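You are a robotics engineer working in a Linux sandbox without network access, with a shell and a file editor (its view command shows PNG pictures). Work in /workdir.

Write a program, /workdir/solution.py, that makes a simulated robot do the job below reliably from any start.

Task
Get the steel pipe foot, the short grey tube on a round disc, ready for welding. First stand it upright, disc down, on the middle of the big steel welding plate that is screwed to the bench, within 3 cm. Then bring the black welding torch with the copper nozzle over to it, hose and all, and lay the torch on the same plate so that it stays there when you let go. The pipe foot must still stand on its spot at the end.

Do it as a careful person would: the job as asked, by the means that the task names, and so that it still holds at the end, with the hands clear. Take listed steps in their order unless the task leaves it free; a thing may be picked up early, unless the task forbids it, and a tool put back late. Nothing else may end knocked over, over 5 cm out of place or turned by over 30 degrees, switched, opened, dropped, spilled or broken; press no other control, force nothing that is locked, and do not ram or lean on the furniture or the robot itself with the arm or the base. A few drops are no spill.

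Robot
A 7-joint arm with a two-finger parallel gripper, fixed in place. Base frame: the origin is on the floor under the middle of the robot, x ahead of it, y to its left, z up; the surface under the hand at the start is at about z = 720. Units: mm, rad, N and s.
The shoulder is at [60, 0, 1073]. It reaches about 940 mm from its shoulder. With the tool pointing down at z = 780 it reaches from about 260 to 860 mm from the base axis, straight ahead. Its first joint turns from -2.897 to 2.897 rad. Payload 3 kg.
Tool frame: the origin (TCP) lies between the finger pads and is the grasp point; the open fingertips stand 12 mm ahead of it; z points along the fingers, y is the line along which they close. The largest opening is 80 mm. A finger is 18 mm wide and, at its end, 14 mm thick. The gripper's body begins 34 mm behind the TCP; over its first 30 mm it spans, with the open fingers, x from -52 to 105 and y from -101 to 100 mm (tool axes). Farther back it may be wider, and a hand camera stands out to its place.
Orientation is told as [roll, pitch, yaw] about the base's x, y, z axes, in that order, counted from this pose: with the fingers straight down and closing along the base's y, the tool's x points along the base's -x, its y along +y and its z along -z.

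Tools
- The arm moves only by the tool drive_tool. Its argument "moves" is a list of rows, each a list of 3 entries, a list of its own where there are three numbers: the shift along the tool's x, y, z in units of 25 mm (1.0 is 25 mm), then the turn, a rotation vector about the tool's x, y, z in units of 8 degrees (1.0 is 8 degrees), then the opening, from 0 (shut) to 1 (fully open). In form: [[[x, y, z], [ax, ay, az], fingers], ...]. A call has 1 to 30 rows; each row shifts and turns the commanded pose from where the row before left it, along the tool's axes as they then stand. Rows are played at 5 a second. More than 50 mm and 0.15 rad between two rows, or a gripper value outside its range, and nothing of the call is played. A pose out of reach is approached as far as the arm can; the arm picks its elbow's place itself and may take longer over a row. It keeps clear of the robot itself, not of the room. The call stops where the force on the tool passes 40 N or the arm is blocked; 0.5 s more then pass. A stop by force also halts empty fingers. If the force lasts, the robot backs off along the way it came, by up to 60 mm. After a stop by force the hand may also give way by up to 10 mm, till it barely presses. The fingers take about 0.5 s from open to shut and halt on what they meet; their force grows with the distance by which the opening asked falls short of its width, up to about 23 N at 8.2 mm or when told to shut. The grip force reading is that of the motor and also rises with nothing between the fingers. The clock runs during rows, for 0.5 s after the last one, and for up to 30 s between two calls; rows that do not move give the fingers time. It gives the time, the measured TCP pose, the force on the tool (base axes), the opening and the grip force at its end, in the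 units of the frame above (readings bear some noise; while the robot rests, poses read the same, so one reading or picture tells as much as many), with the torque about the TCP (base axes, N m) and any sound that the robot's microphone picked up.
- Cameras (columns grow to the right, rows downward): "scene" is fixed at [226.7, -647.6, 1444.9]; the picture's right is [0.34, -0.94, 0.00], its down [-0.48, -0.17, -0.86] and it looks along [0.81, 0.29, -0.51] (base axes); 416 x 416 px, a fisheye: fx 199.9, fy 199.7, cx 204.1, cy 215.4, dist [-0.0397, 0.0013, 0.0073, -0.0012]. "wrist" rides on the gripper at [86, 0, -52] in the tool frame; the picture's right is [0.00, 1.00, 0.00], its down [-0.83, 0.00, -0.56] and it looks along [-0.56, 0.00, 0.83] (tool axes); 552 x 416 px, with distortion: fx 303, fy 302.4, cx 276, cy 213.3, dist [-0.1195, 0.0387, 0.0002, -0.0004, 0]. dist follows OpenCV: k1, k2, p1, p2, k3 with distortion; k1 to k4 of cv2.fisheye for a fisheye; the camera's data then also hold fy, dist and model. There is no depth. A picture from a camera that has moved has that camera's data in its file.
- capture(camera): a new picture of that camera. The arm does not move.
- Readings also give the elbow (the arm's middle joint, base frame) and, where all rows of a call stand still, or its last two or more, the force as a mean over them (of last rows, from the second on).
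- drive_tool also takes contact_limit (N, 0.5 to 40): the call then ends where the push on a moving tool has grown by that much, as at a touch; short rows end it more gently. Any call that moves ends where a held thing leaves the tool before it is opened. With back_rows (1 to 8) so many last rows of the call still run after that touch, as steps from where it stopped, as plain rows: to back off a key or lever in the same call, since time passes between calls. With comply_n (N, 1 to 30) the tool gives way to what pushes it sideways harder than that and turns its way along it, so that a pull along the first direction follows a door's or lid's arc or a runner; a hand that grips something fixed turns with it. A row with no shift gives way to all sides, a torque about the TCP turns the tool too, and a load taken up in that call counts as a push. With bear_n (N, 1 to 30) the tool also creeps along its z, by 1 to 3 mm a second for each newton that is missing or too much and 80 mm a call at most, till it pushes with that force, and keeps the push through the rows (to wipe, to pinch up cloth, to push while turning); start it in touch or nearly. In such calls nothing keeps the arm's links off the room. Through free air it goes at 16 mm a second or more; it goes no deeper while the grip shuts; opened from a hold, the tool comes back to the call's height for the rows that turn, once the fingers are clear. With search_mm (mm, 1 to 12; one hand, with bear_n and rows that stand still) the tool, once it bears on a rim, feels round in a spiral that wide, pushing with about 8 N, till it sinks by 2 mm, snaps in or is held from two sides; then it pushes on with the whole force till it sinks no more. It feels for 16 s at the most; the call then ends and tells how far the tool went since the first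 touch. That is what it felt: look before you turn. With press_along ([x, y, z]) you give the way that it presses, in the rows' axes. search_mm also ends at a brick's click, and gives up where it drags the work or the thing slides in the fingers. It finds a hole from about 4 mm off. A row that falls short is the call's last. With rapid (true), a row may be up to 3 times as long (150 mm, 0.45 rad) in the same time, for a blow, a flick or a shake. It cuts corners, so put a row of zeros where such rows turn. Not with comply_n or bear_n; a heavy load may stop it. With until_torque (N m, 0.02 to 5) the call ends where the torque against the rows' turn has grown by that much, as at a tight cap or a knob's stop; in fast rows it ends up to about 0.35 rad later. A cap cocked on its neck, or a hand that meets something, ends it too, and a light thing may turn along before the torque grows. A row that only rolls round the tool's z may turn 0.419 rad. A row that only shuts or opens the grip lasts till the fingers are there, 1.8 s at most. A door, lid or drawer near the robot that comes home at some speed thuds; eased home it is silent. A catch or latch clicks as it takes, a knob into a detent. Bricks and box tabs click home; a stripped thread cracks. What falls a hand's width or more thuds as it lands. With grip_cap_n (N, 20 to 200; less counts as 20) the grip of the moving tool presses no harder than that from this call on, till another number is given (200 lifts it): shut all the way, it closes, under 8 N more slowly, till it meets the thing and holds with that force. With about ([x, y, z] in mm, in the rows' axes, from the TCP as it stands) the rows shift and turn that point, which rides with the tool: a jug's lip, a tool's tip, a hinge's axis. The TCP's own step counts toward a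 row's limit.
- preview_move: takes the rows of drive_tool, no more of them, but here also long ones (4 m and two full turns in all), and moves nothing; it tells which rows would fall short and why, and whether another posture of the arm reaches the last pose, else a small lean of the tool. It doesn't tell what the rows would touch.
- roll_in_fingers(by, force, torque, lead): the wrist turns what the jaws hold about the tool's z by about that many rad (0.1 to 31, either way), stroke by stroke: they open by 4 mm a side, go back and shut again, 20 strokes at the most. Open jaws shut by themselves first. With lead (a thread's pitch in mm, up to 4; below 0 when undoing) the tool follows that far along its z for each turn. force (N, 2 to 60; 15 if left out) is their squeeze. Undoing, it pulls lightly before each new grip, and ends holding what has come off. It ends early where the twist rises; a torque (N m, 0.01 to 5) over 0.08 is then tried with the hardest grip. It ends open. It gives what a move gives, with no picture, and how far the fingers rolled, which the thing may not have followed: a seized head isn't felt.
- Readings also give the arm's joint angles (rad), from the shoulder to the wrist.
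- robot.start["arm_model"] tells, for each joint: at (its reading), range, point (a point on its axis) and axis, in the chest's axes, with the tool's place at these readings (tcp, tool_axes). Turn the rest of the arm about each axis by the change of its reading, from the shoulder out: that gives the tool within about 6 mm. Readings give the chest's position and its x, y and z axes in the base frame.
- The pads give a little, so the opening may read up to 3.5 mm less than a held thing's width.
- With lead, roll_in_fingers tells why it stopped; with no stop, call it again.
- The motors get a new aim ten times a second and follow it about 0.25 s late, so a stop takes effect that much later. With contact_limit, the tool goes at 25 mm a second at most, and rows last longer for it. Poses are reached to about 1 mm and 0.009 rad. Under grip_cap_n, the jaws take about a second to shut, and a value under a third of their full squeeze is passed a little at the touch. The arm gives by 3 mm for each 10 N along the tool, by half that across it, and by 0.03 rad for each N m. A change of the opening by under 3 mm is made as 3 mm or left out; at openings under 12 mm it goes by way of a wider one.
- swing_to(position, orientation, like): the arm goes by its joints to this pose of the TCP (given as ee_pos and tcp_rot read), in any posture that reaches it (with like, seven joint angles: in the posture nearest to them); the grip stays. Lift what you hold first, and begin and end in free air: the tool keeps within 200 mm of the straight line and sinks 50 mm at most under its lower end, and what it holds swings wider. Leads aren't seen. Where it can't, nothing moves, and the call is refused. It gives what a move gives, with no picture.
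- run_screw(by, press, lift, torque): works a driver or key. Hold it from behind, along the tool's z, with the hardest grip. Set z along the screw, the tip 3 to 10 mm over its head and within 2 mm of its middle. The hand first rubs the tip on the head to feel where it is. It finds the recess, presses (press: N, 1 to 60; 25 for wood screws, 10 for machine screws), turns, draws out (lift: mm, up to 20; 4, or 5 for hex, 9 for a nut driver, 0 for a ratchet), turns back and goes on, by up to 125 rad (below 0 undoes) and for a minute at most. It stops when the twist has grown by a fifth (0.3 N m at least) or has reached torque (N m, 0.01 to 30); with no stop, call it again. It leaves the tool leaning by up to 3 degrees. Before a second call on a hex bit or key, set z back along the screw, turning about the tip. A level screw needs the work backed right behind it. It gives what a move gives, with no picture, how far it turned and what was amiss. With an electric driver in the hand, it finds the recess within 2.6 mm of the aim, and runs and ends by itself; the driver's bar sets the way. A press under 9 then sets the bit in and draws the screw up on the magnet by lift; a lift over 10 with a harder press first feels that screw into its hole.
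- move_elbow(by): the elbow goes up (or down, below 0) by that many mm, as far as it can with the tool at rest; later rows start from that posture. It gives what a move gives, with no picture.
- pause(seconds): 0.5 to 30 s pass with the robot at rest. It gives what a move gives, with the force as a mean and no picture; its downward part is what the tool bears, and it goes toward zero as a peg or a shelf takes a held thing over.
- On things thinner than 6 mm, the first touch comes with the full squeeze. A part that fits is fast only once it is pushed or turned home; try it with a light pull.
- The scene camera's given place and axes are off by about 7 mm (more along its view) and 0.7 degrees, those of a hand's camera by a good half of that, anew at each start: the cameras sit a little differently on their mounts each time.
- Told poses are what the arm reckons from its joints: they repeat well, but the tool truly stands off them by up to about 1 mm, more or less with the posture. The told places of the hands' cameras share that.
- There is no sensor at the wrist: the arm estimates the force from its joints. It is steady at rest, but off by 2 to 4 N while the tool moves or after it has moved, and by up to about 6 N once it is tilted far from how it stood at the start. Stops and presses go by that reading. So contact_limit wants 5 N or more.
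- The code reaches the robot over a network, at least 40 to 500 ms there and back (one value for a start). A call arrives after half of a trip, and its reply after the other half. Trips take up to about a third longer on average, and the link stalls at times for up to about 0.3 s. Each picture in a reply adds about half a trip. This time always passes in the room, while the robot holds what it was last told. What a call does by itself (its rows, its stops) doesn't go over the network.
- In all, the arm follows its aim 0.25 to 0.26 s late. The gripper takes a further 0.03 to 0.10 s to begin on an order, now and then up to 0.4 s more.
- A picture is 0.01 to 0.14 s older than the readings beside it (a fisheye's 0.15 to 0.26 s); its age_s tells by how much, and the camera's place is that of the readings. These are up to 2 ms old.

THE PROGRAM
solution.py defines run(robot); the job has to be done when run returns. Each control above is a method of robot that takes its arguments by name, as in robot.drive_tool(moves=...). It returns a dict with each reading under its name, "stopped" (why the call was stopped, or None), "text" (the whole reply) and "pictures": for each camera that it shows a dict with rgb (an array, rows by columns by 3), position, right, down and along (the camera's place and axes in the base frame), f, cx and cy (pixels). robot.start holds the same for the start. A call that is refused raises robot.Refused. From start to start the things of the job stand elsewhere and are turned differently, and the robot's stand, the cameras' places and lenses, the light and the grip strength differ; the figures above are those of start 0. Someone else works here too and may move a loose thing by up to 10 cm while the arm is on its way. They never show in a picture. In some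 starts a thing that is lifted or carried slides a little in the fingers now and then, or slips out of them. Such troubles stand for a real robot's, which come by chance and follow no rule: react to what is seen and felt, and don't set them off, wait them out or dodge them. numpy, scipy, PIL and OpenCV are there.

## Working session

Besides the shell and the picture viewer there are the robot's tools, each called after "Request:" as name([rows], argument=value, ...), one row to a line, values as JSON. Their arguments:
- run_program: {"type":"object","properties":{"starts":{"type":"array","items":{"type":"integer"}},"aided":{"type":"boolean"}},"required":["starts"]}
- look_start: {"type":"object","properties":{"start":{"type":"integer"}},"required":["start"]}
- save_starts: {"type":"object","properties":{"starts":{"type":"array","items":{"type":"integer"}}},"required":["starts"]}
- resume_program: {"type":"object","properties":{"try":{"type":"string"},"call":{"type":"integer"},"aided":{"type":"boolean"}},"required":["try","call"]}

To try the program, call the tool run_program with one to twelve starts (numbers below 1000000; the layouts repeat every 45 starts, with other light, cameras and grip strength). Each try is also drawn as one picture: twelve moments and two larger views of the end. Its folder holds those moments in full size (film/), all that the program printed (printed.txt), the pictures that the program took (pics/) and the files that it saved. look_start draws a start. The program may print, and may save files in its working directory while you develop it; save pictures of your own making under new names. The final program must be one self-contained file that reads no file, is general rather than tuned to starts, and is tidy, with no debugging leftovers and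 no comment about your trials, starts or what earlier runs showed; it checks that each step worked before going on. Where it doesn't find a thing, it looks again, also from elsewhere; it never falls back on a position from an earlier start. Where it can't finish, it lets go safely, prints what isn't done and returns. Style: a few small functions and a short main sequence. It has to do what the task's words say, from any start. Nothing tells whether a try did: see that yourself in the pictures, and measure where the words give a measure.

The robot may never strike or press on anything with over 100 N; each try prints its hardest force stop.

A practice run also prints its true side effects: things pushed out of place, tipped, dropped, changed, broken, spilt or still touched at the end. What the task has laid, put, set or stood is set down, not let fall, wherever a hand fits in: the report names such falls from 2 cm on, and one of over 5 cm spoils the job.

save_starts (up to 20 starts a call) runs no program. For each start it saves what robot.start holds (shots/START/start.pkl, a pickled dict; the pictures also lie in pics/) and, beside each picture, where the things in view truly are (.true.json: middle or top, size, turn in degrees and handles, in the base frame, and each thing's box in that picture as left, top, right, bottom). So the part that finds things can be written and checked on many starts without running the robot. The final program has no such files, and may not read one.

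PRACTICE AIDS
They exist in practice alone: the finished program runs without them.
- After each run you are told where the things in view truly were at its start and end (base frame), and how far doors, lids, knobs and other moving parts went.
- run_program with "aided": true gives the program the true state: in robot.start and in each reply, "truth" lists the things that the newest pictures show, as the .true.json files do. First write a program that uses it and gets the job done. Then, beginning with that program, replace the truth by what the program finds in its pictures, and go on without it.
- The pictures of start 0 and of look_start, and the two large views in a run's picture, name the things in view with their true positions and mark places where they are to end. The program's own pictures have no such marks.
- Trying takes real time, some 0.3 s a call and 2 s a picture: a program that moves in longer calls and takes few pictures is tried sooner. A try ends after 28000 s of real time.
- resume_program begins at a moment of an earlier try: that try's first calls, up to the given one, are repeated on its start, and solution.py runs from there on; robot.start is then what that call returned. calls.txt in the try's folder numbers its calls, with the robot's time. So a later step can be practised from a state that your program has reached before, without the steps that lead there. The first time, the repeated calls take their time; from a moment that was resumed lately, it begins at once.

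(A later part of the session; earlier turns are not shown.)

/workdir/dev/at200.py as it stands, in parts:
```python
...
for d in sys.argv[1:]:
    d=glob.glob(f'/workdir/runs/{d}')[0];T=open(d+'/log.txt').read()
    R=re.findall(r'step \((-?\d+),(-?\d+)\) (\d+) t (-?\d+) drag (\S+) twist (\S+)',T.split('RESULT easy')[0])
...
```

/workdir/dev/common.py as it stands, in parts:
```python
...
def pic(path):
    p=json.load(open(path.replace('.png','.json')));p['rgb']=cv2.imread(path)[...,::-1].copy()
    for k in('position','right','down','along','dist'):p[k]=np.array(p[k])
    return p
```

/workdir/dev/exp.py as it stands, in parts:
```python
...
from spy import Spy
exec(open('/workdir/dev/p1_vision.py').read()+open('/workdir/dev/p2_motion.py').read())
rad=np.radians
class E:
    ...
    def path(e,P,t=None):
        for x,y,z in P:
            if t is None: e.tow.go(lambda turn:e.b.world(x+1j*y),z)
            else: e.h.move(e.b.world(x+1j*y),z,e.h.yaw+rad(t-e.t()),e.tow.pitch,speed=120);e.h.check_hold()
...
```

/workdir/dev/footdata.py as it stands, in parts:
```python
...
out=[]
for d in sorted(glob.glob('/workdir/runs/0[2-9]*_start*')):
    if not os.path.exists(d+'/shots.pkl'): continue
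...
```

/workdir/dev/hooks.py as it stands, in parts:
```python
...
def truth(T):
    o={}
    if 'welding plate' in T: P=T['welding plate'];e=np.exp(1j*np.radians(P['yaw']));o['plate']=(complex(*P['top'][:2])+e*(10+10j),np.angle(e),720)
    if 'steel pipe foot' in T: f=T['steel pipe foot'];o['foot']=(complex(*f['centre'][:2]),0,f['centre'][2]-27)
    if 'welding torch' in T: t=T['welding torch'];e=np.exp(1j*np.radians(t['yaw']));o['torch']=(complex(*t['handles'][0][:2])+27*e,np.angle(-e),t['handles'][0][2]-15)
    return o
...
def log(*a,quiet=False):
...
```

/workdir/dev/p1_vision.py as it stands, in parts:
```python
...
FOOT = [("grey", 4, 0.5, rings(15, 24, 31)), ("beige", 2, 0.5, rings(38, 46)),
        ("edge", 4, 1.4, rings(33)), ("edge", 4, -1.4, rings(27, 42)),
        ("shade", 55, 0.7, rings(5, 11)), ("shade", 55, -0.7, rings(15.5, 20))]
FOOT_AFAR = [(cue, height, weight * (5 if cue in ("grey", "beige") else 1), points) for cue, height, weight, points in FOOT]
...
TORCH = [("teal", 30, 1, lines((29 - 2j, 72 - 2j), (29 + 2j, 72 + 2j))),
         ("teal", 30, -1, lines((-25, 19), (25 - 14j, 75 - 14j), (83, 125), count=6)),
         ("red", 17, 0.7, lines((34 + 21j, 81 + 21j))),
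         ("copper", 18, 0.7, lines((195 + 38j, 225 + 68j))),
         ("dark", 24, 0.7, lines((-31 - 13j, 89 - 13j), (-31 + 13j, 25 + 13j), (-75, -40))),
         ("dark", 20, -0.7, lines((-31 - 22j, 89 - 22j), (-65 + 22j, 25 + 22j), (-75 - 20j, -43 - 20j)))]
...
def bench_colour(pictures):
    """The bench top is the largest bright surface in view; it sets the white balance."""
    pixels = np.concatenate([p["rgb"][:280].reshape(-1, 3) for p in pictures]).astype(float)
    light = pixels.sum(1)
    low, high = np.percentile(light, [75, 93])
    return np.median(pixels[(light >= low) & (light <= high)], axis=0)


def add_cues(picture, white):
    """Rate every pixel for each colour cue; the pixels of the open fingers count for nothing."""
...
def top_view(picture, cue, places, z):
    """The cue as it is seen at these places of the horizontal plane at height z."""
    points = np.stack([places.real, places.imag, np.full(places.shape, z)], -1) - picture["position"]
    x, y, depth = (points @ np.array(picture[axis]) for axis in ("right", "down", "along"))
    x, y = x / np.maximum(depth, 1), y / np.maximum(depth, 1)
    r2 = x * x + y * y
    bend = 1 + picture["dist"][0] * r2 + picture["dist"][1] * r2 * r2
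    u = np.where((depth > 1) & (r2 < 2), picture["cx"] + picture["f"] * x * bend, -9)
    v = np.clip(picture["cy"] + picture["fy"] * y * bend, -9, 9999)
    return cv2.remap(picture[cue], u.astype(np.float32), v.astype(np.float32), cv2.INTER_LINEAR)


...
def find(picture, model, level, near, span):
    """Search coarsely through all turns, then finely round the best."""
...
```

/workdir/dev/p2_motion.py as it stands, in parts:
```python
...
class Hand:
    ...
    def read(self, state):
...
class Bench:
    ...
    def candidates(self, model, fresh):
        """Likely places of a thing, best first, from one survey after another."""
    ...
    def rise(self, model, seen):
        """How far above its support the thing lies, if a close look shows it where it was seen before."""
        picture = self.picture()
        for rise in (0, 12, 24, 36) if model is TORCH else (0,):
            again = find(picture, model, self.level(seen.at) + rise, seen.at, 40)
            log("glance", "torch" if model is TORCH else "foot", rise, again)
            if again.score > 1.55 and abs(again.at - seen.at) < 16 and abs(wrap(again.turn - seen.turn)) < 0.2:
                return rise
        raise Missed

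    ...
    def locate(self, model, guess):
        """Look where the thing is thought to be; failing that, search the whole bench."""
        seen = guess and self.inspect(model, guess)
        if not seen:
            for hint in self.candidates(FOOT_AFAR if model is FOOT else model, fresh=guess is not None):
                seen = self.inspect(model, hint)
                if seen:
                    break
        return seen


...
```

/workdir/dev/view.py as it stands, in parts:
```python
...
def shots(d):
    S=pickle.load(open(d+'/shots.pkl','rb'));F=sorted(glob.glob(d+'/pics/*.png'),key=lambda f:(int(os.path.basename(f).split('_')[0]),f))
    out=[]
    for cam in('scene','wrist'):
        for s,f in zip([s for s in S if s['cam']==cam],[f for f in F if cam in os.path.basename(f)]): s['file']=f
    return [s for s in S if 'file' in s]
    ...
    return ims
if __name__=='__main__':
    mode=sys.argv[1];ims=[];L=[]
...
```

```bash
cd /workdir/dev && cat > fe4.py <<'E'
import pickle,glob,os,numpy as np
from view import *
from hooks import truth
import p1_vision as V, p1_old as V0
from multiprocessing import Pool
cv2.setNumThreads(1)
mk=lambda g,e,s:[(c,h,w*(g if c in("grey","beige") else e if c=='edge' else s),p) for c,h,w,p in V.FOOT]
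M=dict(old=V0.FOOT_AFAR,g5=mk(5,1,1),g3=mk(3,1,1),g3e5=mk(3,.5,.6),g2=mk(2,1,1),g1=mk(1,1,1),g3e0=mk(3,0,.6))
def one(d):
    try: S=[s for s in shots(d) if s['cam']=='wrist'][1:5]
    except Exception: return
    S=[s for s in S if s['meta']['position'][2]>1200][:3]
    if len(S)<3 or 'foot' not in truth(S[2]['truth']): return
    P=[pic(s['file']) for s in S];white=V.bench_colour(P);at=truth(S[2]['truth'])['foot'][0];P=[V.add_cues(p,white) for p in P];r={}
    for n,m in M.items():
        F=[V.find(p,m,720,60+570*np.exp(1j*np.radians(a)),420) for p,a in zip(P,(50,10,-30))];F=[f for f in F if 200<abs(f.at-60)<920]
        t=max([f.score for f in F if abs(f.at-at)<110],default=0);x=max([f.score for f in F if abs(f.at-at)>=110],default=0);r[n]=(t,x)
    return d[14:],r
if __name__=='__main__':
    dirs={d.split('start')[-1]:d for d in sorted(glob.glob('/workdir/runs/0[2-9]*_start*')) if os.path.exists(d+'/shots.pkl') and 'laid' in open(d+'/log.txt').read()}
    R=[r for r in Pool(2).map(one,list(dirs.values())) if r];print(len(R))
    for n in M:
        q=np.array([r[n] for _,r in R]);ratio=np.sort(q[:,0]/np.maximum(q[:,1],.1));print(n,ratio[:8].round(2),np.median(ratio).round(2),'true',np.sort(q[:,0])[:3].round(2),'false',np.sort(q[:,1])[-3:].round(2))
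E
time python3 fe4.py; ./lg 181 8 30 | cut -c1-170
```

```text
59
old [1.11 1.27 1.33 1.33 1.34 1.35 1.35 1.36] 1.55 true [2.33 2.82 2.84] false [2.23 2.25 2.29]
g5 [1.22 1.37 1.47 1.47 1.48 1.5  1.52 1.53] 1.69 true [4.8 5.5 5.7] false [4.14 4.16 4.26]
g3 [1.24 1.45 1.52 1.54 1.56 1.59 1.59 1.6 ] 1.83 true [3.19 3.59 3.8 ] false [2.65 2.75 2.8 ]
g3e5 [1.2  1.36 1.45 1.46 1.46 1.48 1.49 1.5 ] 1.67 true [2.81 3.25 3.36] false [2.47 2.47 2.52]
g2 [1.25 1.39 1.5  1.59 1.59 1.62 1.62 1.63] 1.95 true [2.39 2.63 2.87] false [2.   2.07 2.07]
g1 [1.26 1.33 1.46 1.58 1.64 1.69 1.72 1.74] 2.17 true [1.59 1.68 1.92] false [1.34 1.36 1.4 ]
g3e0 [1.11 1.27 1.33 1.33 1.34 1.35 1.35 1.36] 1.55 true [2.5  3.02 3.03] false [2.39 2.41 2.46]
13s  swing_to [436,-89,980] [0,0,-13] F [0.7,0.2,-0.4] M [-0.17,-0.01,0.11] g 80 q -0.7,-0.4,0.5,2.7,0.2,0.8,-0.2  el 1393   | T [510,-349,735] -7 0 F [475,-86,747] 0
14s   [436,-88,902] [0,0,-13] F [0.0,-0.9,0.8] M [0.0,-0.07,0.0] g 80 q -0.7,-0.2,0.5,2.8,0.2,0.5,-0.1  el 1397   | T [510,-349,735] -7 0 F [475,-86,747] 0
RESULT glance foot s3.11 err(-8,-2)
15s   [419,-78,901] [0,-18,-12] F [0.7,0.2,1.0] M [-0.15,0.19,0.29] g 80 q -0.4,-0.2,0.4,3.0,0.5,0.1,-0.4  el 1398   | T [510,-349,735] -7 0 F [475,-86,747] 0
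20s   [449,-83,806] [0,-18,-12] F [1.1,-0.5,1.2] M [-0.09,0.06,0.23] g 80 q 0.2,0.3,-0.2,2.5,2.2,-0.0,-2  el 1350   | T [510,-349,735] -7 0 F [475,-86,747] 0
RESULT glance foot 0 s2.04 err(-7,-3)
25s   [467,-87,752] [0,-18,-12] F [1.1,0.4,0.7] M [-0.09,-0.02,0.12] g 80 q 0.2,0.5,-0.3,2.4,2.3,0.1,-2.1  el 1310   | T [510,-349,735] -7 0 F [475,-86,747] 0
26s   [466,-86,752] [0,-18,-12] F [1.0,1.1,0.7] M [-0.08,0.0,0.16] g 32.4 q 0.2,0.5,-0.3,2.4,2.3,0.1,-2.1  el 1310   | T [510,-349,735] -7 0 F [475,-88,747] 0
28s   [466,-87,800] [0,-18,-12] F [0.4,-0.1,0.4] M [-0.29,0.19,0.09] g 0 q 0.1,0.3,-0.1,2.5,2.1,-0.1,-1.9  el 1342 row 3: the held thing left the tool; the commanded pose
29s   [466,-87,800] [0,-18,-12] F [0.1,0.0,0.3] M [-0.28,0.16,0.1] g 80 q 0.1,0.3,-0.1,2.5,2.1,-0.1,-1.9  el 1342   | T [510,-349,735] -7 0 F [474,-88,747] 0
31s   [467,-87,879] [0,-18,-12] F [0.9,-0.5,-1.2] M [-0.12,0.06,0.06] g 80 q 0.5,-0.0,-0.8,2.9,-0.3,0.0,0.2  el 1391   | T [510,-349,735] -7 0 F [474,-88,747] 0
32s   [466,-87,982] [0,-18,-12] F [0.6,0.0,-1.0] M [-0.19,0.02,0.15] g 80 q 0.3,-0.4,-0.6,2.8,-0.5,0.4,0.4  el 1388   | T [510,-349,735] -7 0 F [474,-88,747] 0
35s  swing_to [439,-81,980] [0,0,-12] F [-0.1,-0.9,0.2] M [-0.22,-0.08,0.25] g 80 q -0.7,-0.4,0.5,2.7,0.2,0.8,-0.2  el 1393   | T [510,-349,735] -7 0 F [474,-88,747] 0
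36s   [439,-81,902] [0,0,-12] F [0.1,0.1,0.1] M [-0.08,0.13,0.27] g 80 q -0.7,-0.2,0.5,2.8,0.2,0.5,-0.1  el 1397   | T [510,-349,735] -7 0 F [474,-88,747] 0
RESULT glance foot s3.09 err(-8,-2)
37s   [418,-80,901] [0,-18,-13] F [1.3,0.0,-0.4] M [-0.34,0.2,0.03] g 80 q -0.4,-0.2,0.3,3.0,0.5,0.1,-0.4  el 1398   | T [510,-349,735] -7 0 F [474,-88,747] 0
42s   [447,-86,806] [0,-18,-12] F [0.1,0.1,0.9] M [-0.29,-0.02,0.24] g 80 q 0.1,0.3,-0.1,2.5,2.2,-0.0,-2  el 1350   | T [510,-349,735] -7 0 F [474,-88,747] 0
RESULT glance foot 0 s2.03 err(-6,-2)
47s   [467,-91,751] [0,-18,-12] F [-0.5,-0.1,0.5] M [-0.07,0.02,0.22] g 80 q 0.2,0.5,-0.3,2.4,2.3,0.1,-2.1  el 1309   | T [510,-349,735] -7 0 F [474,-88,747] 0
48s   [467,-91,751] [0,-18,-12] F [0.0,-0.1,1.0] M [-0.09,0.06,0.11] g 32 q 0.2,0.5,-0.3,2.4,2.3,0.1,-2.1  el 1309   | T [510,-349,735] -7 0 F [473,-92,747] 0
49s   [467,-91,800] [0,-18,-12] F [-0.3,-0.1,-2.7] M [-0.07,0.0,0.19] g 32 q 0.1,0.4,-0.1,2.5,2.1,-0.1,-1.9  el 1341   | T [510,-349,735] -7 0 F [473,-92,796] 0
53s   [746,80,800] [0,-18,7] F [-1.0,-0.5,-2.1] M [-0.3,-0.09,0.16] g 32 q 0.6,0.8,-0.4,1.8,0.8,0.4,-0.5  el 1237   | T [510,-349,735] -7 0 F [752,81,797] 0
57s   [745,80,763] [0,-18,7] F [0.4,-0.7,-1.8] M [-0.2,-0.03,0.26] g 32 q 0.5,0.9,-0.4,1.8,0.8,0.3,-0.6  el 1215 row 16:  felt | T [510,-349,735] -7 0 F [751,81,760] 0
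real	0m12.676s
user	0m22.307s
sys	0m0.312s
```

```bash
cd /workdir/dev && sed -i '/^FOOT_AFAR/d' p1_vision.py && python3 - <<'E'
s=open('p2_motion.py').read()
s=s.replace("self.candidates(FOOT_AFAR if model is FOOT else model, fresh","self.candidates(model, fresh")
s=s.replace("if again.score > 1.55 and abs","if again.score > 1.3 and abs")
open('p2_motion.py','w').write(s)
E
./build; grep -h "glance torch [0-9]" ../runs/04*/log.txt | awk '{s=$5; sub("s","",s); if (s+0<1.9) print s,$4,$6}' | sort -n | tr '\n' ';'
```

```text
1.50 0 err(-12,31)-9;1.71 12 err(-15,25)-11;1.73 0 err(-5,1)-3;1.74 0 err(0,3)-0;1.74 0 err(1,-1)-2;1.78 0 err(-1,4)-2;1.80 0 err(-1,0)3;1.80 0 err(3,0)1;1.81 0 err(-3,4)-2;1.81 0 err(-4,-1)2;1.82 0 err(-1,-0)2;1.82 0 err(-2,3)1;1.82 0 err(-4,0)3;1.82 0 err(1,-0)3;1.83 24 err(-1,18)-14;1.84 0 err(-3,1)2;1.84 0 err(1,1)3;1.84 36 err(5,7)-9;1.87 0 err(-3,1)-0;1.88 0 err(-4,-4)5;1.88 0 err(-9,2)-1;1.88 0 err(1,-4)4;
```

```bash
cd /workdir/dev && python3 - <<'E'
s=open('p2_motion.py').read()
s=s.replace("""        for rise in (0, 12, 24, 36) if model is TORCH else (0,):
""","""        rises, least = ((0, 12, 24, 36), 1.55) if model is TORCH else ((0,), 1.3)
        for rise in rises:
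""")
s=s.replace("if again.score > 1.3 and abs","if again.score > least and abs")
open('p2_motion.py','w').write(s)
E
./build
```

```text
(no output)
```

Request:
run_program(starts=[193,182,184,188,195,196,197,198,199,200,201,202], aided=true)

```text
start 193: the program ran to its end; ended at 139 s after 85 calls; force stops 0; side effects: none; picture: runs/045_start193/film.png
truly, at the start (base frame, mm): steel pipe foot middle [332.0, 333.0, 747.0], turned -171.0 degrees; welding plate top [502.0, 700.0, 732.0], turned -45.0 degrees; welding torch middle [825.0, 268.0, 735.0], turned 146.0 degrees
truly, at the end (base frame, mm): steel pipe foot middle [510.0, 702.0, 759.0], turned -154.0 degrees; welding plate top [502.0, 700.0, 732.0], turned -45.0 degrees; welding torch middle [531.0, 627.0, 747.0], turned -147.0 degrees
truly, parts that move: torch trigger slides from 0 (shut) to 5 (open) mm: -0 at the start, -0 to -0 on the way, -0 at the end; drive wheel turns from 0 (shut) to 360 (open) degrees: 0 at the start, 0 to 0 on the way, 0 at the end; bench grinder start button slides from 0 (shut) to 5 (open) mm: -0 at the start, -0 to -0 on the way, -0 at the end; bench grinder stop button slides from 0 (shut) to 5 (open) mm: -0 at the start, -0 to -0 on the way, -0 at the end

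start 182: the program ran to its end; ended at 188 s after 111 calls; force stops 0; side effects: none; picture: runs/045_start182/film.png
truly, at the start (base frame, mm): steel pipe foot middle [229.0, 293.0, 747.0], turned 45.0 degrees; welding plate top [431.0, 629.0, 732.0], turned -45.0 degrees; welding torch middle [644.0, 132.0, 735.0], turned -147.0 degrees; pliers middle [265.0, 798.0, 728.0], turned 50.0 degrees
truly, at the end (base frame, mm): steel pipe foot middle [435.0, 633.0, 759.0], turned 55.0 degrees; welding plate top [431.0, 629.0, 732.0], turned -45.0 degrees; welding torch middle [475.0, 549.0, 747.0], turned -105.0 degrees
truly, parts that move: drive wheel turns from 0 (shut) to 360 (open) degrees: 0 at the start, 0 to 0 on the way, 0 at the end; torch trigger slides from 0 (shut) to 5 (open) mm: -0 at the start, -0 to -0 on the way, -0 at the end; bench grinder start button slides from 0 (shut) to 5 (open) mm: -0 at the start, -0 to -0 on the way, -0 at the end; bench grinder stop button slides from 0 (shut) to 5 (open) mm: -0 at the start, -0 to -0 on the way, -0 at the end; upper bench drawer slides from 0 (shut) to 360 (open) mm: 0 at the start, 0 to 0 on the way, 0 at the end

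start 184: the program ran to its end; ended at 121 s after 78 calls; force stops 0; side effects: none; picture: runs/045_start184/film.png
truly, at the start (base frame, mm): steel pipe foot middle [532.0, 334.0, 747.0], turned -151.0 degrees; welding plate top [537.0, 665.0, 732.0], turned -45.0 degrees; welding torch middle [818.0, 199.0, 735.0], turned -158.0 degrees; torch trigger middle [802.0, 183.0, 735.0], slid to -0.0 (shut 0.0, open 5.0)
truly, at the end (base frame, mm): steel pipe foot middle [549.0, 665.0, 759.0], turned -133.0 degrees; welding plate top [537.0, 665.0, 732.0], turned -45.0 degrees; welding torch middle [583.0, 574.0, 747.0], turned -107.0 degrees
truly, parts that move: torch trigger slides from 0 (shut) to 5 (open) mm: -0 at the start, -0 to -0 on the way, -0 at the end; drive wheel turns from 0 (shut) to 360 (open) degrees: 0 at the start, 0 to 0 on the way, 0 at the end; bench grinder start button slides from 0 (shut) to 5 (open) mm: -0 at the start, -0 to -0 on the way, -0 at the end; welder power switch turns from 0 (shut) to 90 (open) degrees: 90 at the start, 90 to 90 on the way, 90 at the end; current dial turns from -60 (shut) to 60 (open) degrees: 0 at the start, 0 to 0 on the way, 0 at the end; trigger mode switch turns from 0 (shut) to 90 (open) degrees: 0 at the start, 0 to 0 on the way, 0 at the end; bench grinder stop button slides from 0 (shut) to 5 (open) mm: -0 at the start, -0 to -0 on the way, -0 at the end

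start 188: the program ran to its end; ended at 313 s after 183 calls; force stops 0; side effects: none; picture: runs/045_start188/film.png
truly, at the start (base frame, mm): steel pipe foot middle [487.0, 304.0, 747.0], turned -25.0 degrees; welding plate top [466.0, 594.0, 732.0], turned -45.0 degrees; welding torch middle [774.0, 28.0, 735.0], turned 61.0 degrees; drive wheel middle [824.0, 379.0, 850.0], turned to 0.0 degrees (shut 0.0, open 360.0); earth magnet middle [653.0, 546.0, 755.0], turned -70.0 degrees
truly, at the end (base frame, mm): steel pipe foot middle [472.0, 597.0, 759.0], turned -5.0 degrees; welding plate top [466.0, 594.0, 732.0], turned -45.0 degrees; welding torch middle [511.0, 438.0, 747.0], turned 2.0 degrees
truly, parts that move: drive wheel turns from 0 (shut) to 360 (open) degrees: 0 at the start, 0 to 0 on the way, 0 at the end; bench grinder stop button slides from 0 (shut) to 5 (open) mm: -0 at the start, -0 to -0 on the way, -0 at the end; torch trigger slides from 0 (shut) to 5 (open) mm: -0 at the start, -0 to -0 on the way, -0 at the end; bench grinder start button slides from 0 (shut) to 5 (open) mm: -0 at the start, -0 to -0 on the way, -0 at the end; bench scale tare button slides from 0 (shut) to 2 (open) mm: -0 at the start, -0 to -0 on the way, -0 at the end

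start 195: the program ran to its end; ended at 133 s after 73 calls; force stops 0; side effects: none; picture: runs/045_start195/film.png
truly, at the start (base frame, mm): steel pipe foot middle [561.0, -120.0, 747.0], turned 19.0 degrees; welding plate top [850.0, 40.0, 732.0], turned -90.0 degrees; welding torch middle [601.0, -387.0, 735.0], turned 118.0 degrees
truly, at the end (base frame, mm): steel pipe foot middle [855.0, 40.0, 759.0], turned 36.0 degrees; welding plate top [850.0, 40.0, 732.0], turned -90.0 degrees; welding torch middle [819.0, -20.0, 745.0], turned 162.0 degrees
truly, parts that move: torch trigger slides from 0 (shut) to 5 (open) mm: -0 at the start, -0 to -0 on the way, -0 at the end; drive wheel turns from 0 (shut) to 360 (open) degrees: 0 at the start, 0 to 0 on the way, 0 at the end

start 196: the program ran to its end; ended at 151 s after 96 calls; force stops 0; side effects: none; picture: runs/045_start196/film.png
truly, at the start (base frame, mm): steel pipe foot middle [493.0, 354.0, 747.0], turned 33.0 degrees; welding plate top [537.0, 665.0, 732.0], turned -45.0 degrees; welding torch middle [702.0, 79.0, 735.0], turned 51.0 degrees
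truly, at the end (base frame, mm): steel pipe foot middle [544.0, 659.0, 759.0], turned 51.0 degrees; welding plate top [537.0, 665.0, 732.0], turned -45.0 degrees; welding torch middle [561.0, 508.0, 747.0], turned -14.0 degrees
truly, parts that move: drive wheel turns from 0 (shut) to 360 (open) degrees: 0 at the start, 0 to 0 on the way, 0 at the end; bench grinder stop button slides from 0 (shut) to 5 (open) mm: -0 at the start, -0 to -0 on the way, -0 at the end; torch trigger slides from 0 (shut) to 5 (open) mm: -0 at the start, -0 to -0 on the way, -0 at the end; bench grinder start button slides from 0 (shut) to 5 (open) mm: -0 at the start, -0 to -0 on the way, -0 at the end; welder power switch turns from 0 (shut) to 90 (open) degrees: 90 at the start, 90 to 90 on the way, 90 at the end; current dial turns from -60 (shut) to 60 (open) degrees: 0 at the start, 0 to 0 on the way, 0 at the end; upper bench drawer slides from 0 (shut) to 360 (open) mm: 0 at the start, 0 to 0 on the way, 0 at the end

start 197: the program ran to its end; ended at 307 s after 213 calls; force stops 0; side effects: none; picture: runs/045_start197/film.png
truly, at the start (base frame, mm): steel pipe foot middle [268.0, 302.0, 747.0], turned 34.0 degrees; welding plate top [466.0, 594.0, 732.0], turned -45.0 degrees; welding torch middle [647.0, 237.0, 735.0], turned 112.0 degrees; pliers middle [300.0, 763.0, 728.0], turned 50.0 degrees
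truly, at the end (base frame, mm): steel pipe foot middle [475.0, 597.0, 759.0], turned 43.0 degrees; welding plate top [466.0, 594.0, 732.0], turned -45.0 degrees; welding torch middle [484.0, 405.0, 746.0], turned 33.0 degrees
truly, parts that move: torch trigger slides from 0 (shut) to 5 (open) mm: -0 at the start, -0 to -0 on the way, -0 at the end; drive wheel turns from 0 (shut) to 360 (open) degrees: 0 at the start, 0 to 0 on the way, 0 at the end; bench grinder start button slides from 0 (shut) to 5 (open) mm: -0 at the start, -0 to -0 on the way, -0 at the end; bench grinder stop button slides from 0 (shut) to 5 (open) mm: -0 at the start, -0 to -0 on the way, -0 at the end; bench scale tare button slides from 0 (shut) to 2 (open) mm: -0 at the start, -0 to -0 on the way, -0 at the end

start 198: the program ran to its end; ended at 148 s after 93 calls; force stops 0; side effects: none; picture: runs/045_start198/film.png
truly, at the start (base frame, mm): steel pipe foot middle [328.0, 497.0, 747.0], turned -141.0 degrees; welding plate top [502.0, 700.0, 732.0], turned -45.0 degrees; welding torch middle [527.0, 182.0, 735.0], turned -46.0 degrees; torch trigger middle [548.0, 173.0, 735.0], slid to -0.0 (shut 0.0, open 5.0)
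truly, at the end (base frame, mm): steel pipe foot middle [505.0, 702.0, 759.0], turned -145.0 degrees; welding plate top [502.0, 700.0, 732.0], turned -45.0 degrees; welding torch middle [490.0, 558.0, 747.0], turned -64.0 degrees
truly, parts that move: torch trigger slides from 0 (shut) to 5 (open) mm: -0 at the start, -0 to -0 on the way, -0 at the end

start 199: the program ran to its end; ended at 152 s after 94 calls; force stops 0; side effects: none; picture: runs/045_start199/film.png
truly, at the start (base frame, mm): steel pipe foot middle [573.0, 346.0, 747.0], turned 126.0 degrees; welding plate top [537.0, 665.0, 732.0], turned -45.0 degrees; welding torch middle [706.0, 99.0, 735.0], turned 11.0 degrees
truly, at the end (base frame, mm): steel pipe foot middle [544.0, 665.0, 759.0], turned 146.0 degrees; welding plate top [537.0, 665.0, 732.0], turned -45.0 degrees; welding torch middle [552.0, 527.0, 747.0], turned -37.0 degrees
truly, parts that move: drive wheel turns from 0 (shut) to 360 (open) degrees: 0 at the start, 0 to 0 on the way, 0 at the end; bench grinder start button slides from 0 (shut) to 5 (open) mm: -0 at the start, -0 to -0 on the way, -0 at the end; torch trigger slides from 0 (shut) to 5 (open) mm: -0 at the start, -0 to -0 on the way, -0 at the end; bench grinder stop button slides from 0 (shut) to 5 (open) mm: -0 at the start, -0 to -0 on the way, -0 at the end; upper bench drawer slides from 0 (shut) to 360 (open) mm: 0 at the start, 0 to 0 on the way, 0 at the end

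start 200: the program ran to its end; ended at 145 s after 71 calls; force stops 0; side effects: none; picture: runs/045_start200/film.png
truly, at the start (base frame, mm): steel pipe foot middle [286.0, 448.0, 747.0], turned 50.0 degrees; welding plate top [466.0, 665.0, 732.0], turned -45.0 degrees; welding torch middle [553.0, 240.0, 735.0], turned -165.0 degrees; torch trigger middle [535.0, 226.0, 735.0], slid to -0.0 (shut 0.0, open 5.0); earth magnet middle [653.0, 617.0, 755.0], turned -70.0 degrees; drive wheel middle [824.0, 449.0, 850.0], turned to 0.0 degrees (shut 0.0, open 360.0)
truly, at the end (base frame, mm): steel pipe foot middle [471.0, 669.0, 759.0], turned 45.0 degrees; welding plate top [466.0, 665.0, 732.0], turned -45.0 degrees; welding torch middle [499.0, 584.0, 745.0], turned -142.0 degrees
truly, parts that move: torch trigger slides from 0 (shut) to 5 (open) mm: -0 at the start, -0 to -0 on the way, -0 at the end; drive wheel turns from 0 (shut) to 360 (open) degrees: 0 at the start, 0 to 0 on the way, 0 at the end

start 201: the program ran to its end; ended at 179 s after 92 calls; force stops 0; side effects: none; picture: runs/045_start201/film.png
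truly, at the start (base frame, mm): steel pipe foot middle [308.0, 248.0, 747.0], turned -119.0 degrees; welding plate top [466.0, 594.0, 732.0], turned -45.0 degrees; welding torch middle [744.0, 227.0, 744.0], turned -29.0 degrees; earth magnet middle [654.0, 546.0, 755.0], turned -66.0 degrees; pliers middle [300.0, 763.0, 728.0], turned 50.0 degrees
truly, at the end (base frame, mm): steel pipe foot middle [478.0, 590.0, 759.0], turned -108.0 degrees; welding plate top [466.0, 594.0, 732.0], turned -45.0 degrees; welding torch middle [479.0, 461.0, 747.0], turned -21.0 degrees
truly, parts that move: drive wheel turns from 0 (shut) to 360 (open) degrees: 0 at the start, 0 to 0 on the way, 0 at the end; torch trigger slides from 0 (shut) to 5 (open) mm: -0 at the start, -0 to -0 on the way, -0 at the end; welder power switch turns from 0 (shut) to 90 (open) degrees: 90 at the start, 90 to 90 on the way, 90 at the end; current dial turns from -60 (shut) to 60 (open) degrees: 0 at the start, 0 to 0 on the way, 0 at the end; bench grinder start button slides from 0 (shut) to 5 (open) mm: -0 at the start, -0 to -0 on the way, -0 at the end; bench grinder stop button slides from 0 (shut) to 5 (open) mm: -0 at the start, -0 to -0 on the way, -0 at the end; trigger mode switch turns from 0 (shut) to 90 (open) degrees: 0 at the start, 0 to 0 on the way, 0 at the end

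start 202: the program ran to its end; ended at 148 s after 92 calls; force stops 0; side effects: none; picture: runs/045_start202/film.png
truly, at the start (base frame, mm): steel pipe foot middle [347.0, 246.0, 747.0], turned -140.0 degrees; welding plate top [502.0, 630.0, 732.0], turned -45.0 degrees; welding torch middle [558.0, 272.0, 735.0], turned -23.0 degrees; torch trigger middle [580.0, 272.0, 735.0], slid to -0.0 (shut 0.0, open 5.0)
truly, at the end (base frame, mm): steel pipe foot middle [505.0, 630.0, 759.0], turned -125.0 degrees; welding plate top [502.0, 630.0, 732.0], turned -45.0 degrees; welding torch middle [509.0, 501.0, 745.0], turned -38.0 degrees
truly, parts that move: torch trigger slides from 0 (shut) to 5 (open) mm: -0 at the start, -0 to -0 on the way, -0 at the end; drive wheel turns from 0 (shut) to 360 (open) degrees: 0 at the start, 0 to 0 on the way, 0 at the end
```

```bash
cd /workdir/dev && N=30 ./res 193 182 184 188 195 196 197 198 199 200 201 202; cat se.py ends.py | head -40
```

```text
== 193: [grip (454,-130) z720 t-169];easy True 3.5 -139;laid (74,-124) 750 t -102 1.5 -0.03 33.9;margin 34.0;END [grip (76,-121) t-102 centre (62,-41)];rag (-31,20) a-12; el1089
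== 182: [grip (506,-292) z720 t-102];slipped Missed (503,-289) 789 [grip (501,-292) z720 t-99 centre (485,-212)];[grip (501,-292) z720 t-99];easy True 1.8 -43;laid (144,-83) 748 t -60 1.6 -0.04 33.8;margin 20.9;END [grip (141,-86) t-60 centre (78,-35)];rag (19,-15) a3; el1198
== 184: [grip (516,-222) z720 t-113];easy True 2.2 -60;laid (142,-99) 749 t -62 2.3 0.14 33.8;margin 19.7;END [grip (148,-95) t-62 centre (87,-42)];rag (28,-19) a0; el1113
== 188: [grip (559,-128) z721 t106 tilt1];easy False 4.5 72;laid (157,-16) 751 t 46 1.2 0.07 33.8;margin -0.77 [grip (168,-18) t48 centre (138,-95)];easy True 0.42 51;laid (151,-12) 750 t 40 1.4 0.08 33.8;[grip (270,-73) z721 t65 tilt1];easy False 0.64 52;laid (157,-12) 756 t 45 1.8 0.01 33.8;margin 4.9;END [grip (163,-13) t47 tilt2 centre (132,-88)];rag (-34,18) a-5; el1165
== 195: [grip (364,-321) z720 t-152];easy True 3.3 -117;laid (59,-123) 750 t -105 -0.45 -0.10 34.1;margin 32.3;END [grip (55,-123) z734 t-108 tilt8 centre (50,-41)];rag (-31,8) a0; el1146
== 196: [grip (484,-236) z720 t96];easy False 6.3 56;laid (160,-36) 750 t 31 2.0 0.07 33.9;margin 7.6;END [grip (168,-39) t31 centre (118,-104)];rag (22,13) a0; el1118
== 197: [grip (289,-132) z722 t157 tilt2];easy True 2.1 106;laid (138,-33) 764 t 68 1.2 -0.14 34.1;laid (144,-42) 762 t 69 2.9 0.29 34.1;laid (151,-50) 761 t 68 0.71 0.29 34.1;margin -41.1 [grip (171,-55) z751 t83 tilt18 centre (191,-133)];easy False 0.99 72;laid (98,-6) 754 t 75 6.2 -0.35 33.8;margin -96 [grip (200,-36) z734 t105 tilt7 centre (248,-101)];easy False 0.00 85;laid (107,-30) 762 t 77 2.2 0.01 33.8;laid (114,-39) 762 t 77 2.5 -0.08 34.1;laid (121,-48) 753 t 77 1.8 0.13 33.8;margin -7.2 [grip (124,-51) z740 t78 tilt12 centre (136,-131)];END [grip (124,-51) z740 t78 tilt12 centre (136,-131)];rag (161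,115) a0; el1167
== 198: [grip (451,-330) z720 t-1];easy False 3.9 14;laid (165,-117) 750 t -19 1.7 -0.07 33.8;margin 9.9;END [grip (164,-116) t-19 centre (82,-119)];rag (-30,3) a7; el1090
== 199: [grip (528,-210) z720 t56];easy False 3.9 35;laid (162,-54) 751 t 7 1.3 0.14 33.9;margin 6.0;END [grip (169,-56) t8 centre (98,-97)];rag (-44,-2) a0; el1117
== 200: [grip (340,-330) z720 t-120];easy True 1.7 -94;laid (93,-122) 748 t -95 -0.57 -0.12 33.8;margin 33.9;END [grip (90,-123) z734 t-97 tilt9 centre (71,-44)];rag (-4,7) a6; el1160
== 201: [grip (512,-23) z726 t16 tilt3];cover 0.53;laid pulled (324,-245) 0.00 [grip (514,-33) z726 t20 tilt4 centre (453,-87)];[grip (514,-33) z726 t20 tilt4];cover 0.31;easy True 1.4 37;laid (150,-39) 752 t 24 2.3 -0.07 34.0;margin 32.3;END [grip (151,-36) t24 centre (93,-95)];rag (-12,4) a0; el1128
== 202: [grip (341,-167) z720 t22];easy False 3.9 22;laid (162,-54) 750 t 7 0.25 0.10 34.0;margin 12.4;END [grip (158,-58) z734 t7 tilt9 centre (86,-96)];rag (-7,3) a2; el1097
from view import *
ims=[];L=[]
for s in sys.argv[1:]:
    S=[x for x in shots(rundir(s)) if x['cam']=='wrist'];P=dict([x for x in S if 'welding plate' in x['truth']][-1]['truth']['welding plate']);a=np.radians(P['yaw'])
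    P['top']=np.array(P['top'])+10*np.array([np.cos(a)-np.sin(a),np.sin(a)+np.cos(a),0])
    for x in (S[3],S[-1]): ims.append(ortho(pic(x['file']),P,724,(100,1200),(-500,150),2.6));L.append(s)
mont(ims,'t.png',2 if len(ims)<5 else 4,1 if len(ims)<5 else .8,L)
from view import *
ims=[];L=[]
for s in sys.argv[1:]:
    S=[x for x in shots(rundir(s)) if x['cam']=='wrist']
    ims+=[S[-3]['file']];L+=[s]
mont(ims,'t.png',4,.62,L)
```

Request:
run_program(starts=[203,204,205,206,207,208,209,210,211,212,213,214], aided=true)

```text
start 203: the program ran to its end; ended at 145 s after 91 calls; force stops 0; side effects: none; picture: runs/046_start203/film.png
truly, at the start (base frame, mm): steel pipe foot middle [487.0, 255.0, 747.0], turned -39.0 degrees; welding plate top [537.0, 594.0, 732.0], turned -45.0 degrees; welding torch middle [696.0, 181.0, 735.0], turned -88.0 degrees; pliers middle [370.0, 763.0, 728.0], turned 50.0 degrees
truly, at the end (base frame, mm): steel pipe foot middle [541.0, 596.0, 759.0], turned -19.0 degrees; welding plate top [537.0, 594.0, 732.0], turned -45.0 degrees; welding torch middle [586.0, 523.0, 747.0], turned -85.0 degrees
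truly, parts that move: torch trigger slides from 0 (shut) to 5 (open) mm: -0 at the start, -0 to -0 on the way, -0 at the end; bench grinder start button slides from 0 (shut) to 5 (open) mm: -0 at the start, -0 to -0 on the way, -0 at the end; drive wheel turns from 0 (shut) to 360 (open) degrees: 0 at the start, 0 to 0 on the way, 0 at the end; bench grinder stop button slides from 0 (shut) to 5 (open) mm: -0 at the start, -0 to -0 on the way, -0 at the end

start 204: the program ran to its end; ended at 146 s after 85 calls; force stops 0; side effects: none; picture: runs/046_start204/film.png
truly, at the start (base frame, mm): steel pipe foot middle [459.0, 289.0, 747.0], turned -101.0 degrees; welding plate top [537.0, 594.0, 732.0], turned -45.0 degrees; welding torch middle [727.0, 110.0, 735.0], turned -159.0 degrees
truly, at the end (base frame, mm): steel pipe foot middle [552.0, 591.0, 759.0], turned -86.0 degrees; welding plate top [537.0, 594.0, 732.0], turned -45.0 degrees; welding torch middle [581.0, 496.0, 745.0], turned -126.0 degrees
truly, parts that move: torch trigger slides from 0 (shut) to 5 (open) mm: -0 at the start, -0 to -0 on the way, -0 at the end; drive wheel turns from 0 (shut) to 360 (open) degrees: 0 at the start, 0 to 0 on the way, 0 at the end; bench grinder start button slides from 0 (shut) to 5 (open) mm: -0 at the start, -0 to -0 on the way, -0 at the end; bench grinder stop button slides from 0 (shut) to 5 (open) mm: -0 at the start, -0 to -0 on the way, -0 at the end

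start 205: the program ran to its end; ended at 319 s after 205 calls; force stops 0; side effects: none; picture: runs/046_start205/film.png
truly, at the start (base frame, mm): steel pipe foot middle [304.0, 501.0, 747.0], turned 51.0 degrees; welding plate top [466.0, 665.0, 732.0], turned -45.0 degrees; welding torch middle [679.0, 72.0, 735.0], turned -21.0 degrees
truly, at the end (base frame, mm): steel pipe foot middle [464.0, 672.0, 759.0], turned 34.0 degrees; welding plate top [466.0, 665.0, 732.0], turned -45.0 degrees; welding torch middle [440.0, 529.0, 747.0], turned -53.0 degrees
truly, parts that move: bench scale tare button slides from 0 (shut) to 2 (open) mm: -0 at the start, -0 to -0 on the way, -0 at the end; drive wheel turns from 0 (shut) to 360 (open) degrees: 0 at the start, 0 to 0 on the way, 0 at the end; welder power switch turns from 0 (shut) to 90 (open) degrees: 90 at the start, 90 to 90 on the way, 90 at the end; current dial turns from -60 (shut) to 60 (open) degrees: 0 at the start, 0 to 0 on the way, 0 at the end; torch trigger slides from 0 (shut) to 5 (open) mm: -0 at the start, -0 to -0 on the way, -0 at the end; bench grinder stop button slides from 0 (shut) to 5 (open) mm: -0 at the start, -0 to -0 on the way, -0 at the end; bench grinder start button slides from 0 (shut) to 5 (open) mm: -0 at the start, -0 to -0 on the way, -0 at the end; trigger mode switch turns from 0 (shut) to 90 (open) degrees: 0 at the start, 0 to 0 on the way, 0 at the end

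start 206: the program ran to its end; ended at 144 s after 96 calls; force stops 0; side effects: none; picture: runs/046_start206/film.png
truly, at the start (base frame, mm): steel pipe foot middle [533.0, 262.0, 747.0], turned -52.0 degrees; welding torch middle [667.0, 35.0, 735.0], turned -40.0 degrees; torch trigger middle [688.0, 29.0, 735.0], slid to -0.0 (shut 0.0, open 5.0)
truly, at the end (base frame, mm): welding torch middle [489.0, 487.0, 747.0], turned -63.0 degrees
truly, parts that move: torch trigger slides from 0 (shut) to 5 (open) mm: -0 at the start, -0 to -0 on the way, -0 at the end; drive wheel turns from 0 (shut) to 360 (open) degrees: 0 at the start, 0 to 0 on the way, 0 at the end; bench grinder stop button slides from 0 (shut) to 5 (open) mm: -0 at the start, -0 to -0 on the way, -0 at the end; bench grinder start button slides from 0 (shut) to 5 (open) mm: -0 at the start, -0 to -0 on the way, -0 at the end; welder power switch turns from 0 (shut) to 90 (open) degrees: 90 at the start, 90 to 90 on the way, 90 at the end; current dial turns from -60 (shut) to 60 (open) degrees: 0 at the start, 0 to 0 on the way, 0 at the end; trigger mode switch turns from 0 (shut) to 90 (open) degrees: 0 at the start, 0 to 0 on the way, 0 at the end

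start 207: the program ran to its end; ended at 154 s after 79 calls; force stops 0; side effects: none; picture: runs/046_start207/film.png
truly, at the start (base frame, mm): steel pipe foot middle [410.0, 215.0, 747.0], turned -61.0 degrees; welding plate top [502.0, 629.0, 732.0], turned -45.0 degrees; welding torch middle [770.0, 31.0, 735.0], turned 34.0 degrees
truly, at the end (base frame, mm): steel pipe foot middle [507.0, 630.0, 759.0], turned -39.0 degrees; welding plate top [502.0, 629.0, 732.0], turned -45.0 degrees; welding torch middle [552.0, 498.0, 747.0], turned 156.0 degrees
truly, parts that move: torch trigger slides from 0 (shut) to 5 (open) mm: -0 at the start, -0 to -0 on the way, -0 at the end; drive wheel turns from 0 (shut) to 360 (open) degrees: 0 at the start, 0 to 0 on the way, 0 at the end; bench grinder stop button slides from 0 (shut) to 5 (open) mm: -0 at the start, -0 to -0 on the way, -0 at the end; bench grinder start button slides from 0 (shut) to 5 (open) mm: -0 at the start, -0 to -0 on the way, -0 at the end; spool lid turns from 0 (shut) to 100 (open) degrees: -0 at the start, -0 to -0 on the way, -0 at the end

start 208: the program ran to its end; ended at 191 s after 101 calls; force stops 0; side effects: none; picture: runs/046_start208/film.png
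truly, at the start (base frame, mm): steel pipe foot middle [261.0, 405.0, 747.0], turned 31.0 degrees; welding plate top [466.0, 665.0, 732.0], turned -45.0 degrees; welding torch middle [704.0, 230.0, 735.0], turned 109.0 degrees
truly, at the end (base frame, mm): steel pipe foot middle [475.0, 666.0, 759.0], turned 8.0 degrees; welding plate top [466.0, 665.0, 732.0], turned -45.0 degrees; welding torch middle [494.0, 499.0, 742.0], turned 38.0 degrees
truly, parts that move: torch trigger slides from 0 (shut) to 5 (open) mm: -0 at the start, -0 to -0 on the way, -0 at the end; bench grinder start button slides from 0 (shut) to 5 (open) mm: -0 at the start, -0 to -0 on the way, -0 at the end; drive wheel turns from 0 (shut) to 360 (open) degrees: 0 at the start, 0 to 0 on the way, 0 at the end; bench grinder stop button slides from 0 (shut) to 5 (open) mm: -0 at the start, -0 to -0 on the way, -0 at the end

start 209: the program ran to its end; ended at 129 s after 75 calls; force stops 0; side effects: none; picture: runs/046_start209/film.png
truly, at the start (base frame, mm): steel pipe foot middle [394.0, 196.0, 747.0], turned -177.0 degrees; welding plate top [502.0, 629.0, 732.0], turned -45.0 degrees; welding torch middle [775.0, 45.0, 757.0], turned 82.0 degrees
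truly, at the end (base frame, mm): steel pipe foot middle [510.0, 631.0, 759.0], turned -152.0 degrees; welding plate top [502.0, 629.0, 732.0], turned -45.0 degrees; welding torch middle [528.0, 560.0, 774.0], turned -166.0 degrees
truly, parts that move: torch trigger slides from 0 (shut) to 5 (open) mm: -0 at the start, -0 to -0 on the way, -0 at the end; drive wheel turns from 0 (shut) to 360 (open) degrees: 0 at the start, 0 to 0 on the way, 0 at the end; welder power switch turns from 0 (shut) to 90 (open) degrees: 90 at the start, 90 to 90 on the way, 90 at the end; current dial turns from -60 (shut) to 60 (open) degrees: 0 at the start, 0 to 0 on the way, 0 at the end; trigger mode switch turns from 0 (shut) to 90 (open) degrees: 0 at the start, 0 to 0 on the way, 0 at the end; bench grinder stop button slides from 0 (shut) to 5 (open) mm: -0 at the start, -0 to -0 on the way, -0 at the end; bench grinder start button slides from 0 (shut) to 5 (open) mm: -0 at the start, -0 to -0 on the way, -0 at the end

start 210: the program ran to its end; ended at 152 s after 91 calls; force stops 0; side effects: none; picture: runs/046_start210/film.png
truly, at the start (base frame, mm): steel pipe foot middle [385.0, 264.0, 747.0], turned -77.0 degrees; welding plate top [537.0, 594.0, 732.0], turned -45.0 degrees; welding torch middle [660.0, 192.0, 735.0], turned -99.0 degrees; pliers middle [371.0, 763.0, 728.0], turned 50.0 degrees; wire brush middle [297.0, 813.0, 740.0], turned 45.0 degrees
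truly, at the end (base frame, mm): steel pipe foot middle [541.0, 595.0, 759.0], turned -65.0 degrees; welding plate top [537.0, 594.0, 732.0], turned -45.0 degrees; welding torch middle [604.0, 530.0, 747.0], turned -86.0 degrees
truly, parts that move: torch trigger slides from 0 (shut) to 5 (open) mm: -0 at the start, -0 to -0 on the way, -0 at the end; drive wheel turns from 0 (shut) to 360 (open) degrees: 0 at the start, 0 to 0 on the way, 0 at the end; bench grinder stop button slides from 0 (shut) to 5 (open) mm: -0 at the start, -0 to -0 on the way, -0 at the end; bench grinder start button slides from 0 (shut) to 5 (open) mm: -0 at the start, -0 to -0 on the way, -0 at the end; welder power switch turns from 0 (shut) to 90 (open) degrees: 90 at the start, 90 to 90 on the way, 90 at the end

start 211: the program ran to its end; ended at 209 s after 108 calls; force stops 0; side effects: none; picture: runs/046_start211/film.png
truly, at the start (base frame, mm): steel pipe foot middle [326.0, 441.0, 747.0], turned -40.0 degrees; welding plate top [573.0, 630.0, 732.0], turned -45.0 degrees; welding torch middle [650.0, 81.0, 735.0], turned -16.0 degrees; torch trigger middle [672.0, 83.0, 735.0], slid to -0.0 (shut 0.0, open 5.0)
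truly, at the end (base frame, mm): steel pipe foot middle [577.0, 630.0, 759.0], turned -49.0 degrees; welding plate top [573.0, 630.0, 732.0], turned -45.0 degrees; welding torch middle [585.0, 500.0, 747.0], turned -50.0 degrees
truly, parts that move: torch trigger slides from 0 (shut) to 5 (open) mm: -0 at the start, -0 to -0 on the way, -0 at the end; bench scale tare button slides from 0 (shut) to 2 (open) mm: -0 at the start, -0 to -0 on the way, -0 at the end; drive wheel turns from 0 (shut) to 360 (open) degrees: 0 at the start, 0 to 0 on the way, 0 at the end; bench grinder start button slides from 0 (shut) to 5 (open) mm: -0 at the start, -0 to -0 on the way, -0 at the end; bench grinder stop button slides from 0 (shut) to 5 (open) mm: -0 at the start, -0 to -0 on the way, -0 at the end; upper bench drawer slides from 0 (shut) to 360 (open) mm: 0 at the start, 0 to 0 on the way, 0 at the end

start 212: the program ran to its end; ended at 261 s after 158 calls; force stops 0; side effects: none; picture: runs/046_start212/film.png
truly, at the start (base frame, mm): steel pipe foot middle [420.0, -134.0, 747.0], turned 34.0 degrees; welding plate top [750.0, 90.0, 732.0], turned -90.0 degrees; welding torch middle [613.0, -496.0, 735.0], turned -172.0 degrees
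truly, at the end (base frame, mm): steel pipe foot middle [754.0, 85.0, 759.0], turned 102.0 degrees; welding plate top [750.0, 90.0, 732.0], turned -90.0 degrees; welding torch middle [722.0, -8.0, 747.0], turned -147.0 degrees
truly, parts that move: torch trigger slides from 0 (shut) to 5 (open) mm: -0 at the start, -0 to -0 on the way, -0 at the end; bench grinder start button slides from 0 (shut) to 5 (open) mm: -0 at the start, -0 to -0 on the way, -0 at the end; drive wheel turns from 0 (shut) to 360 (open) degrees: 0 at the start, 0 to 0 on the way, 0 at the end; welder power switch turns from 0 (shut) to 90 (open) degrees: 90 at the start, 90 to 90 on the way, 90 at the end; current dial turns from -60 (shut) to 60 (open) degrees: 0 at the start, 0 to 0 on the way, 0 at the end; trigger mode switch turns from 0 (shut) to 90 (open) degrees: 0 at the start, 0 to 0 on the way, 0 at the end; spool lid turns from 0 (shut) to 100 (open) degrees: -0 at the start, -0 to -0 on the way, -0 at the end; bench grinder stop button slides from 0 (shut) to 5 (open) mm: -0 at the start, -0 to -0 on the way, -0 at the end

start 213: the program ran to its end; ended at 196 s after 119 calls; force stops 0; side effects: none; picture: runs/046_start213/film.png
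truly, at the start (base frame, mm): steel pipe foot middle [373.0, 334.0, 747.0], turned 7.0 degrees; welding plate top [502.0, 630.0, 732.0], turned -45.0 degrees; welding torch middle [710.0, 25.0, 735.0], turned -37.0 degrees; torch trigger middle [731.0, 19.0, 735.0], slid to -0.0 (shut 0.0, open 5.0)
truly, at the end (base frame, mm): steel pipe foot middle [508.0, 633.0, 759.0], turned 24.0 degrees; welding plate top [502.0, 630.0, 732.0], turned -45.0 degrees; welding torch middle [494.0, 497.0, 747.0], turned -65.0 degrees
truly, parts that move: torch trigger slides from 0 (shut) to 5 (open) mm: -0 at the start, -0 to -0 on the way, -0 at the end; drive wheel turns from 0 (shut) to 360 (open) degrees: 0 at the start, 0 to 0 on the way, 0 at the end; welder power switch turns from 0 (shut) to 90 (open) degrees: 90 at the start, 90 to 90 on the way, 90 at the end; current dial turns from -60 (shut) to 60 (open) degrees: 0 at the start, 0 to 0 on the way, 0 at the end; bench grinder stop button slides from 0 (shut) to 5 (open) mm: -0 at the start, -0 to -0 on the way, -0 at the end; upper bench drawer slides from 0 (shut) to 360 (open) mm: 0 at the start, 0 to 0 on the way, 0 at the end; lower bench drawer slides from 0 (shut) to 360 (open) mm: 0 at the start, 0 to 0 on the way, 0 at the end; spool lid turns from 0 (shut) to 100 (open) degrees: -0 at the start, -0 to -0 on the way, -0 at the end

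start 214: the program ran to its end; ended at 160 s after 88 calls; force stops 0; side effects: none; picture: runs/046_start214/film.png
truly, at the start (base frame, mm): steel pipe foot middle [484.0, 380.0, 747.0], turned 56.0 degrees; welding plate top [467.0, 665.0, 732.0], turned -45.0 degrees; welding torch middle [616.0, 159.0, 735.0], turned 65.0 degrees
truly, at the end (base frame, mm): steel pipe foot middle [479.0, 662.0, 759.0], turned 72.0 degrees; welding plate top [467.0, 665.0, 732.0], turned -45.0 degrees; welding torch middle [515.0, 507.0, 745.0], turned 9.0 degrees
truly, parts that move: drive wheel turns from 0 (shut) to 360 (open) degrees: 0 at the start, 0 to 0 on the way, 0 at the end; torch trigger slides from 0 (shut) to 5 (open) mm: -0 at the start, -0 to -0 on the way, -0 at the end; bench grinder start button slides from 0 (shut) to 5 (open) mm: -0 at the start, -0 to -0 on the way, -0 at the end; bench grinder stop button slides from 0 (shut) to 5 (open) mm: -0 at the start, -0 to -0 on the way, -0 at the end
```

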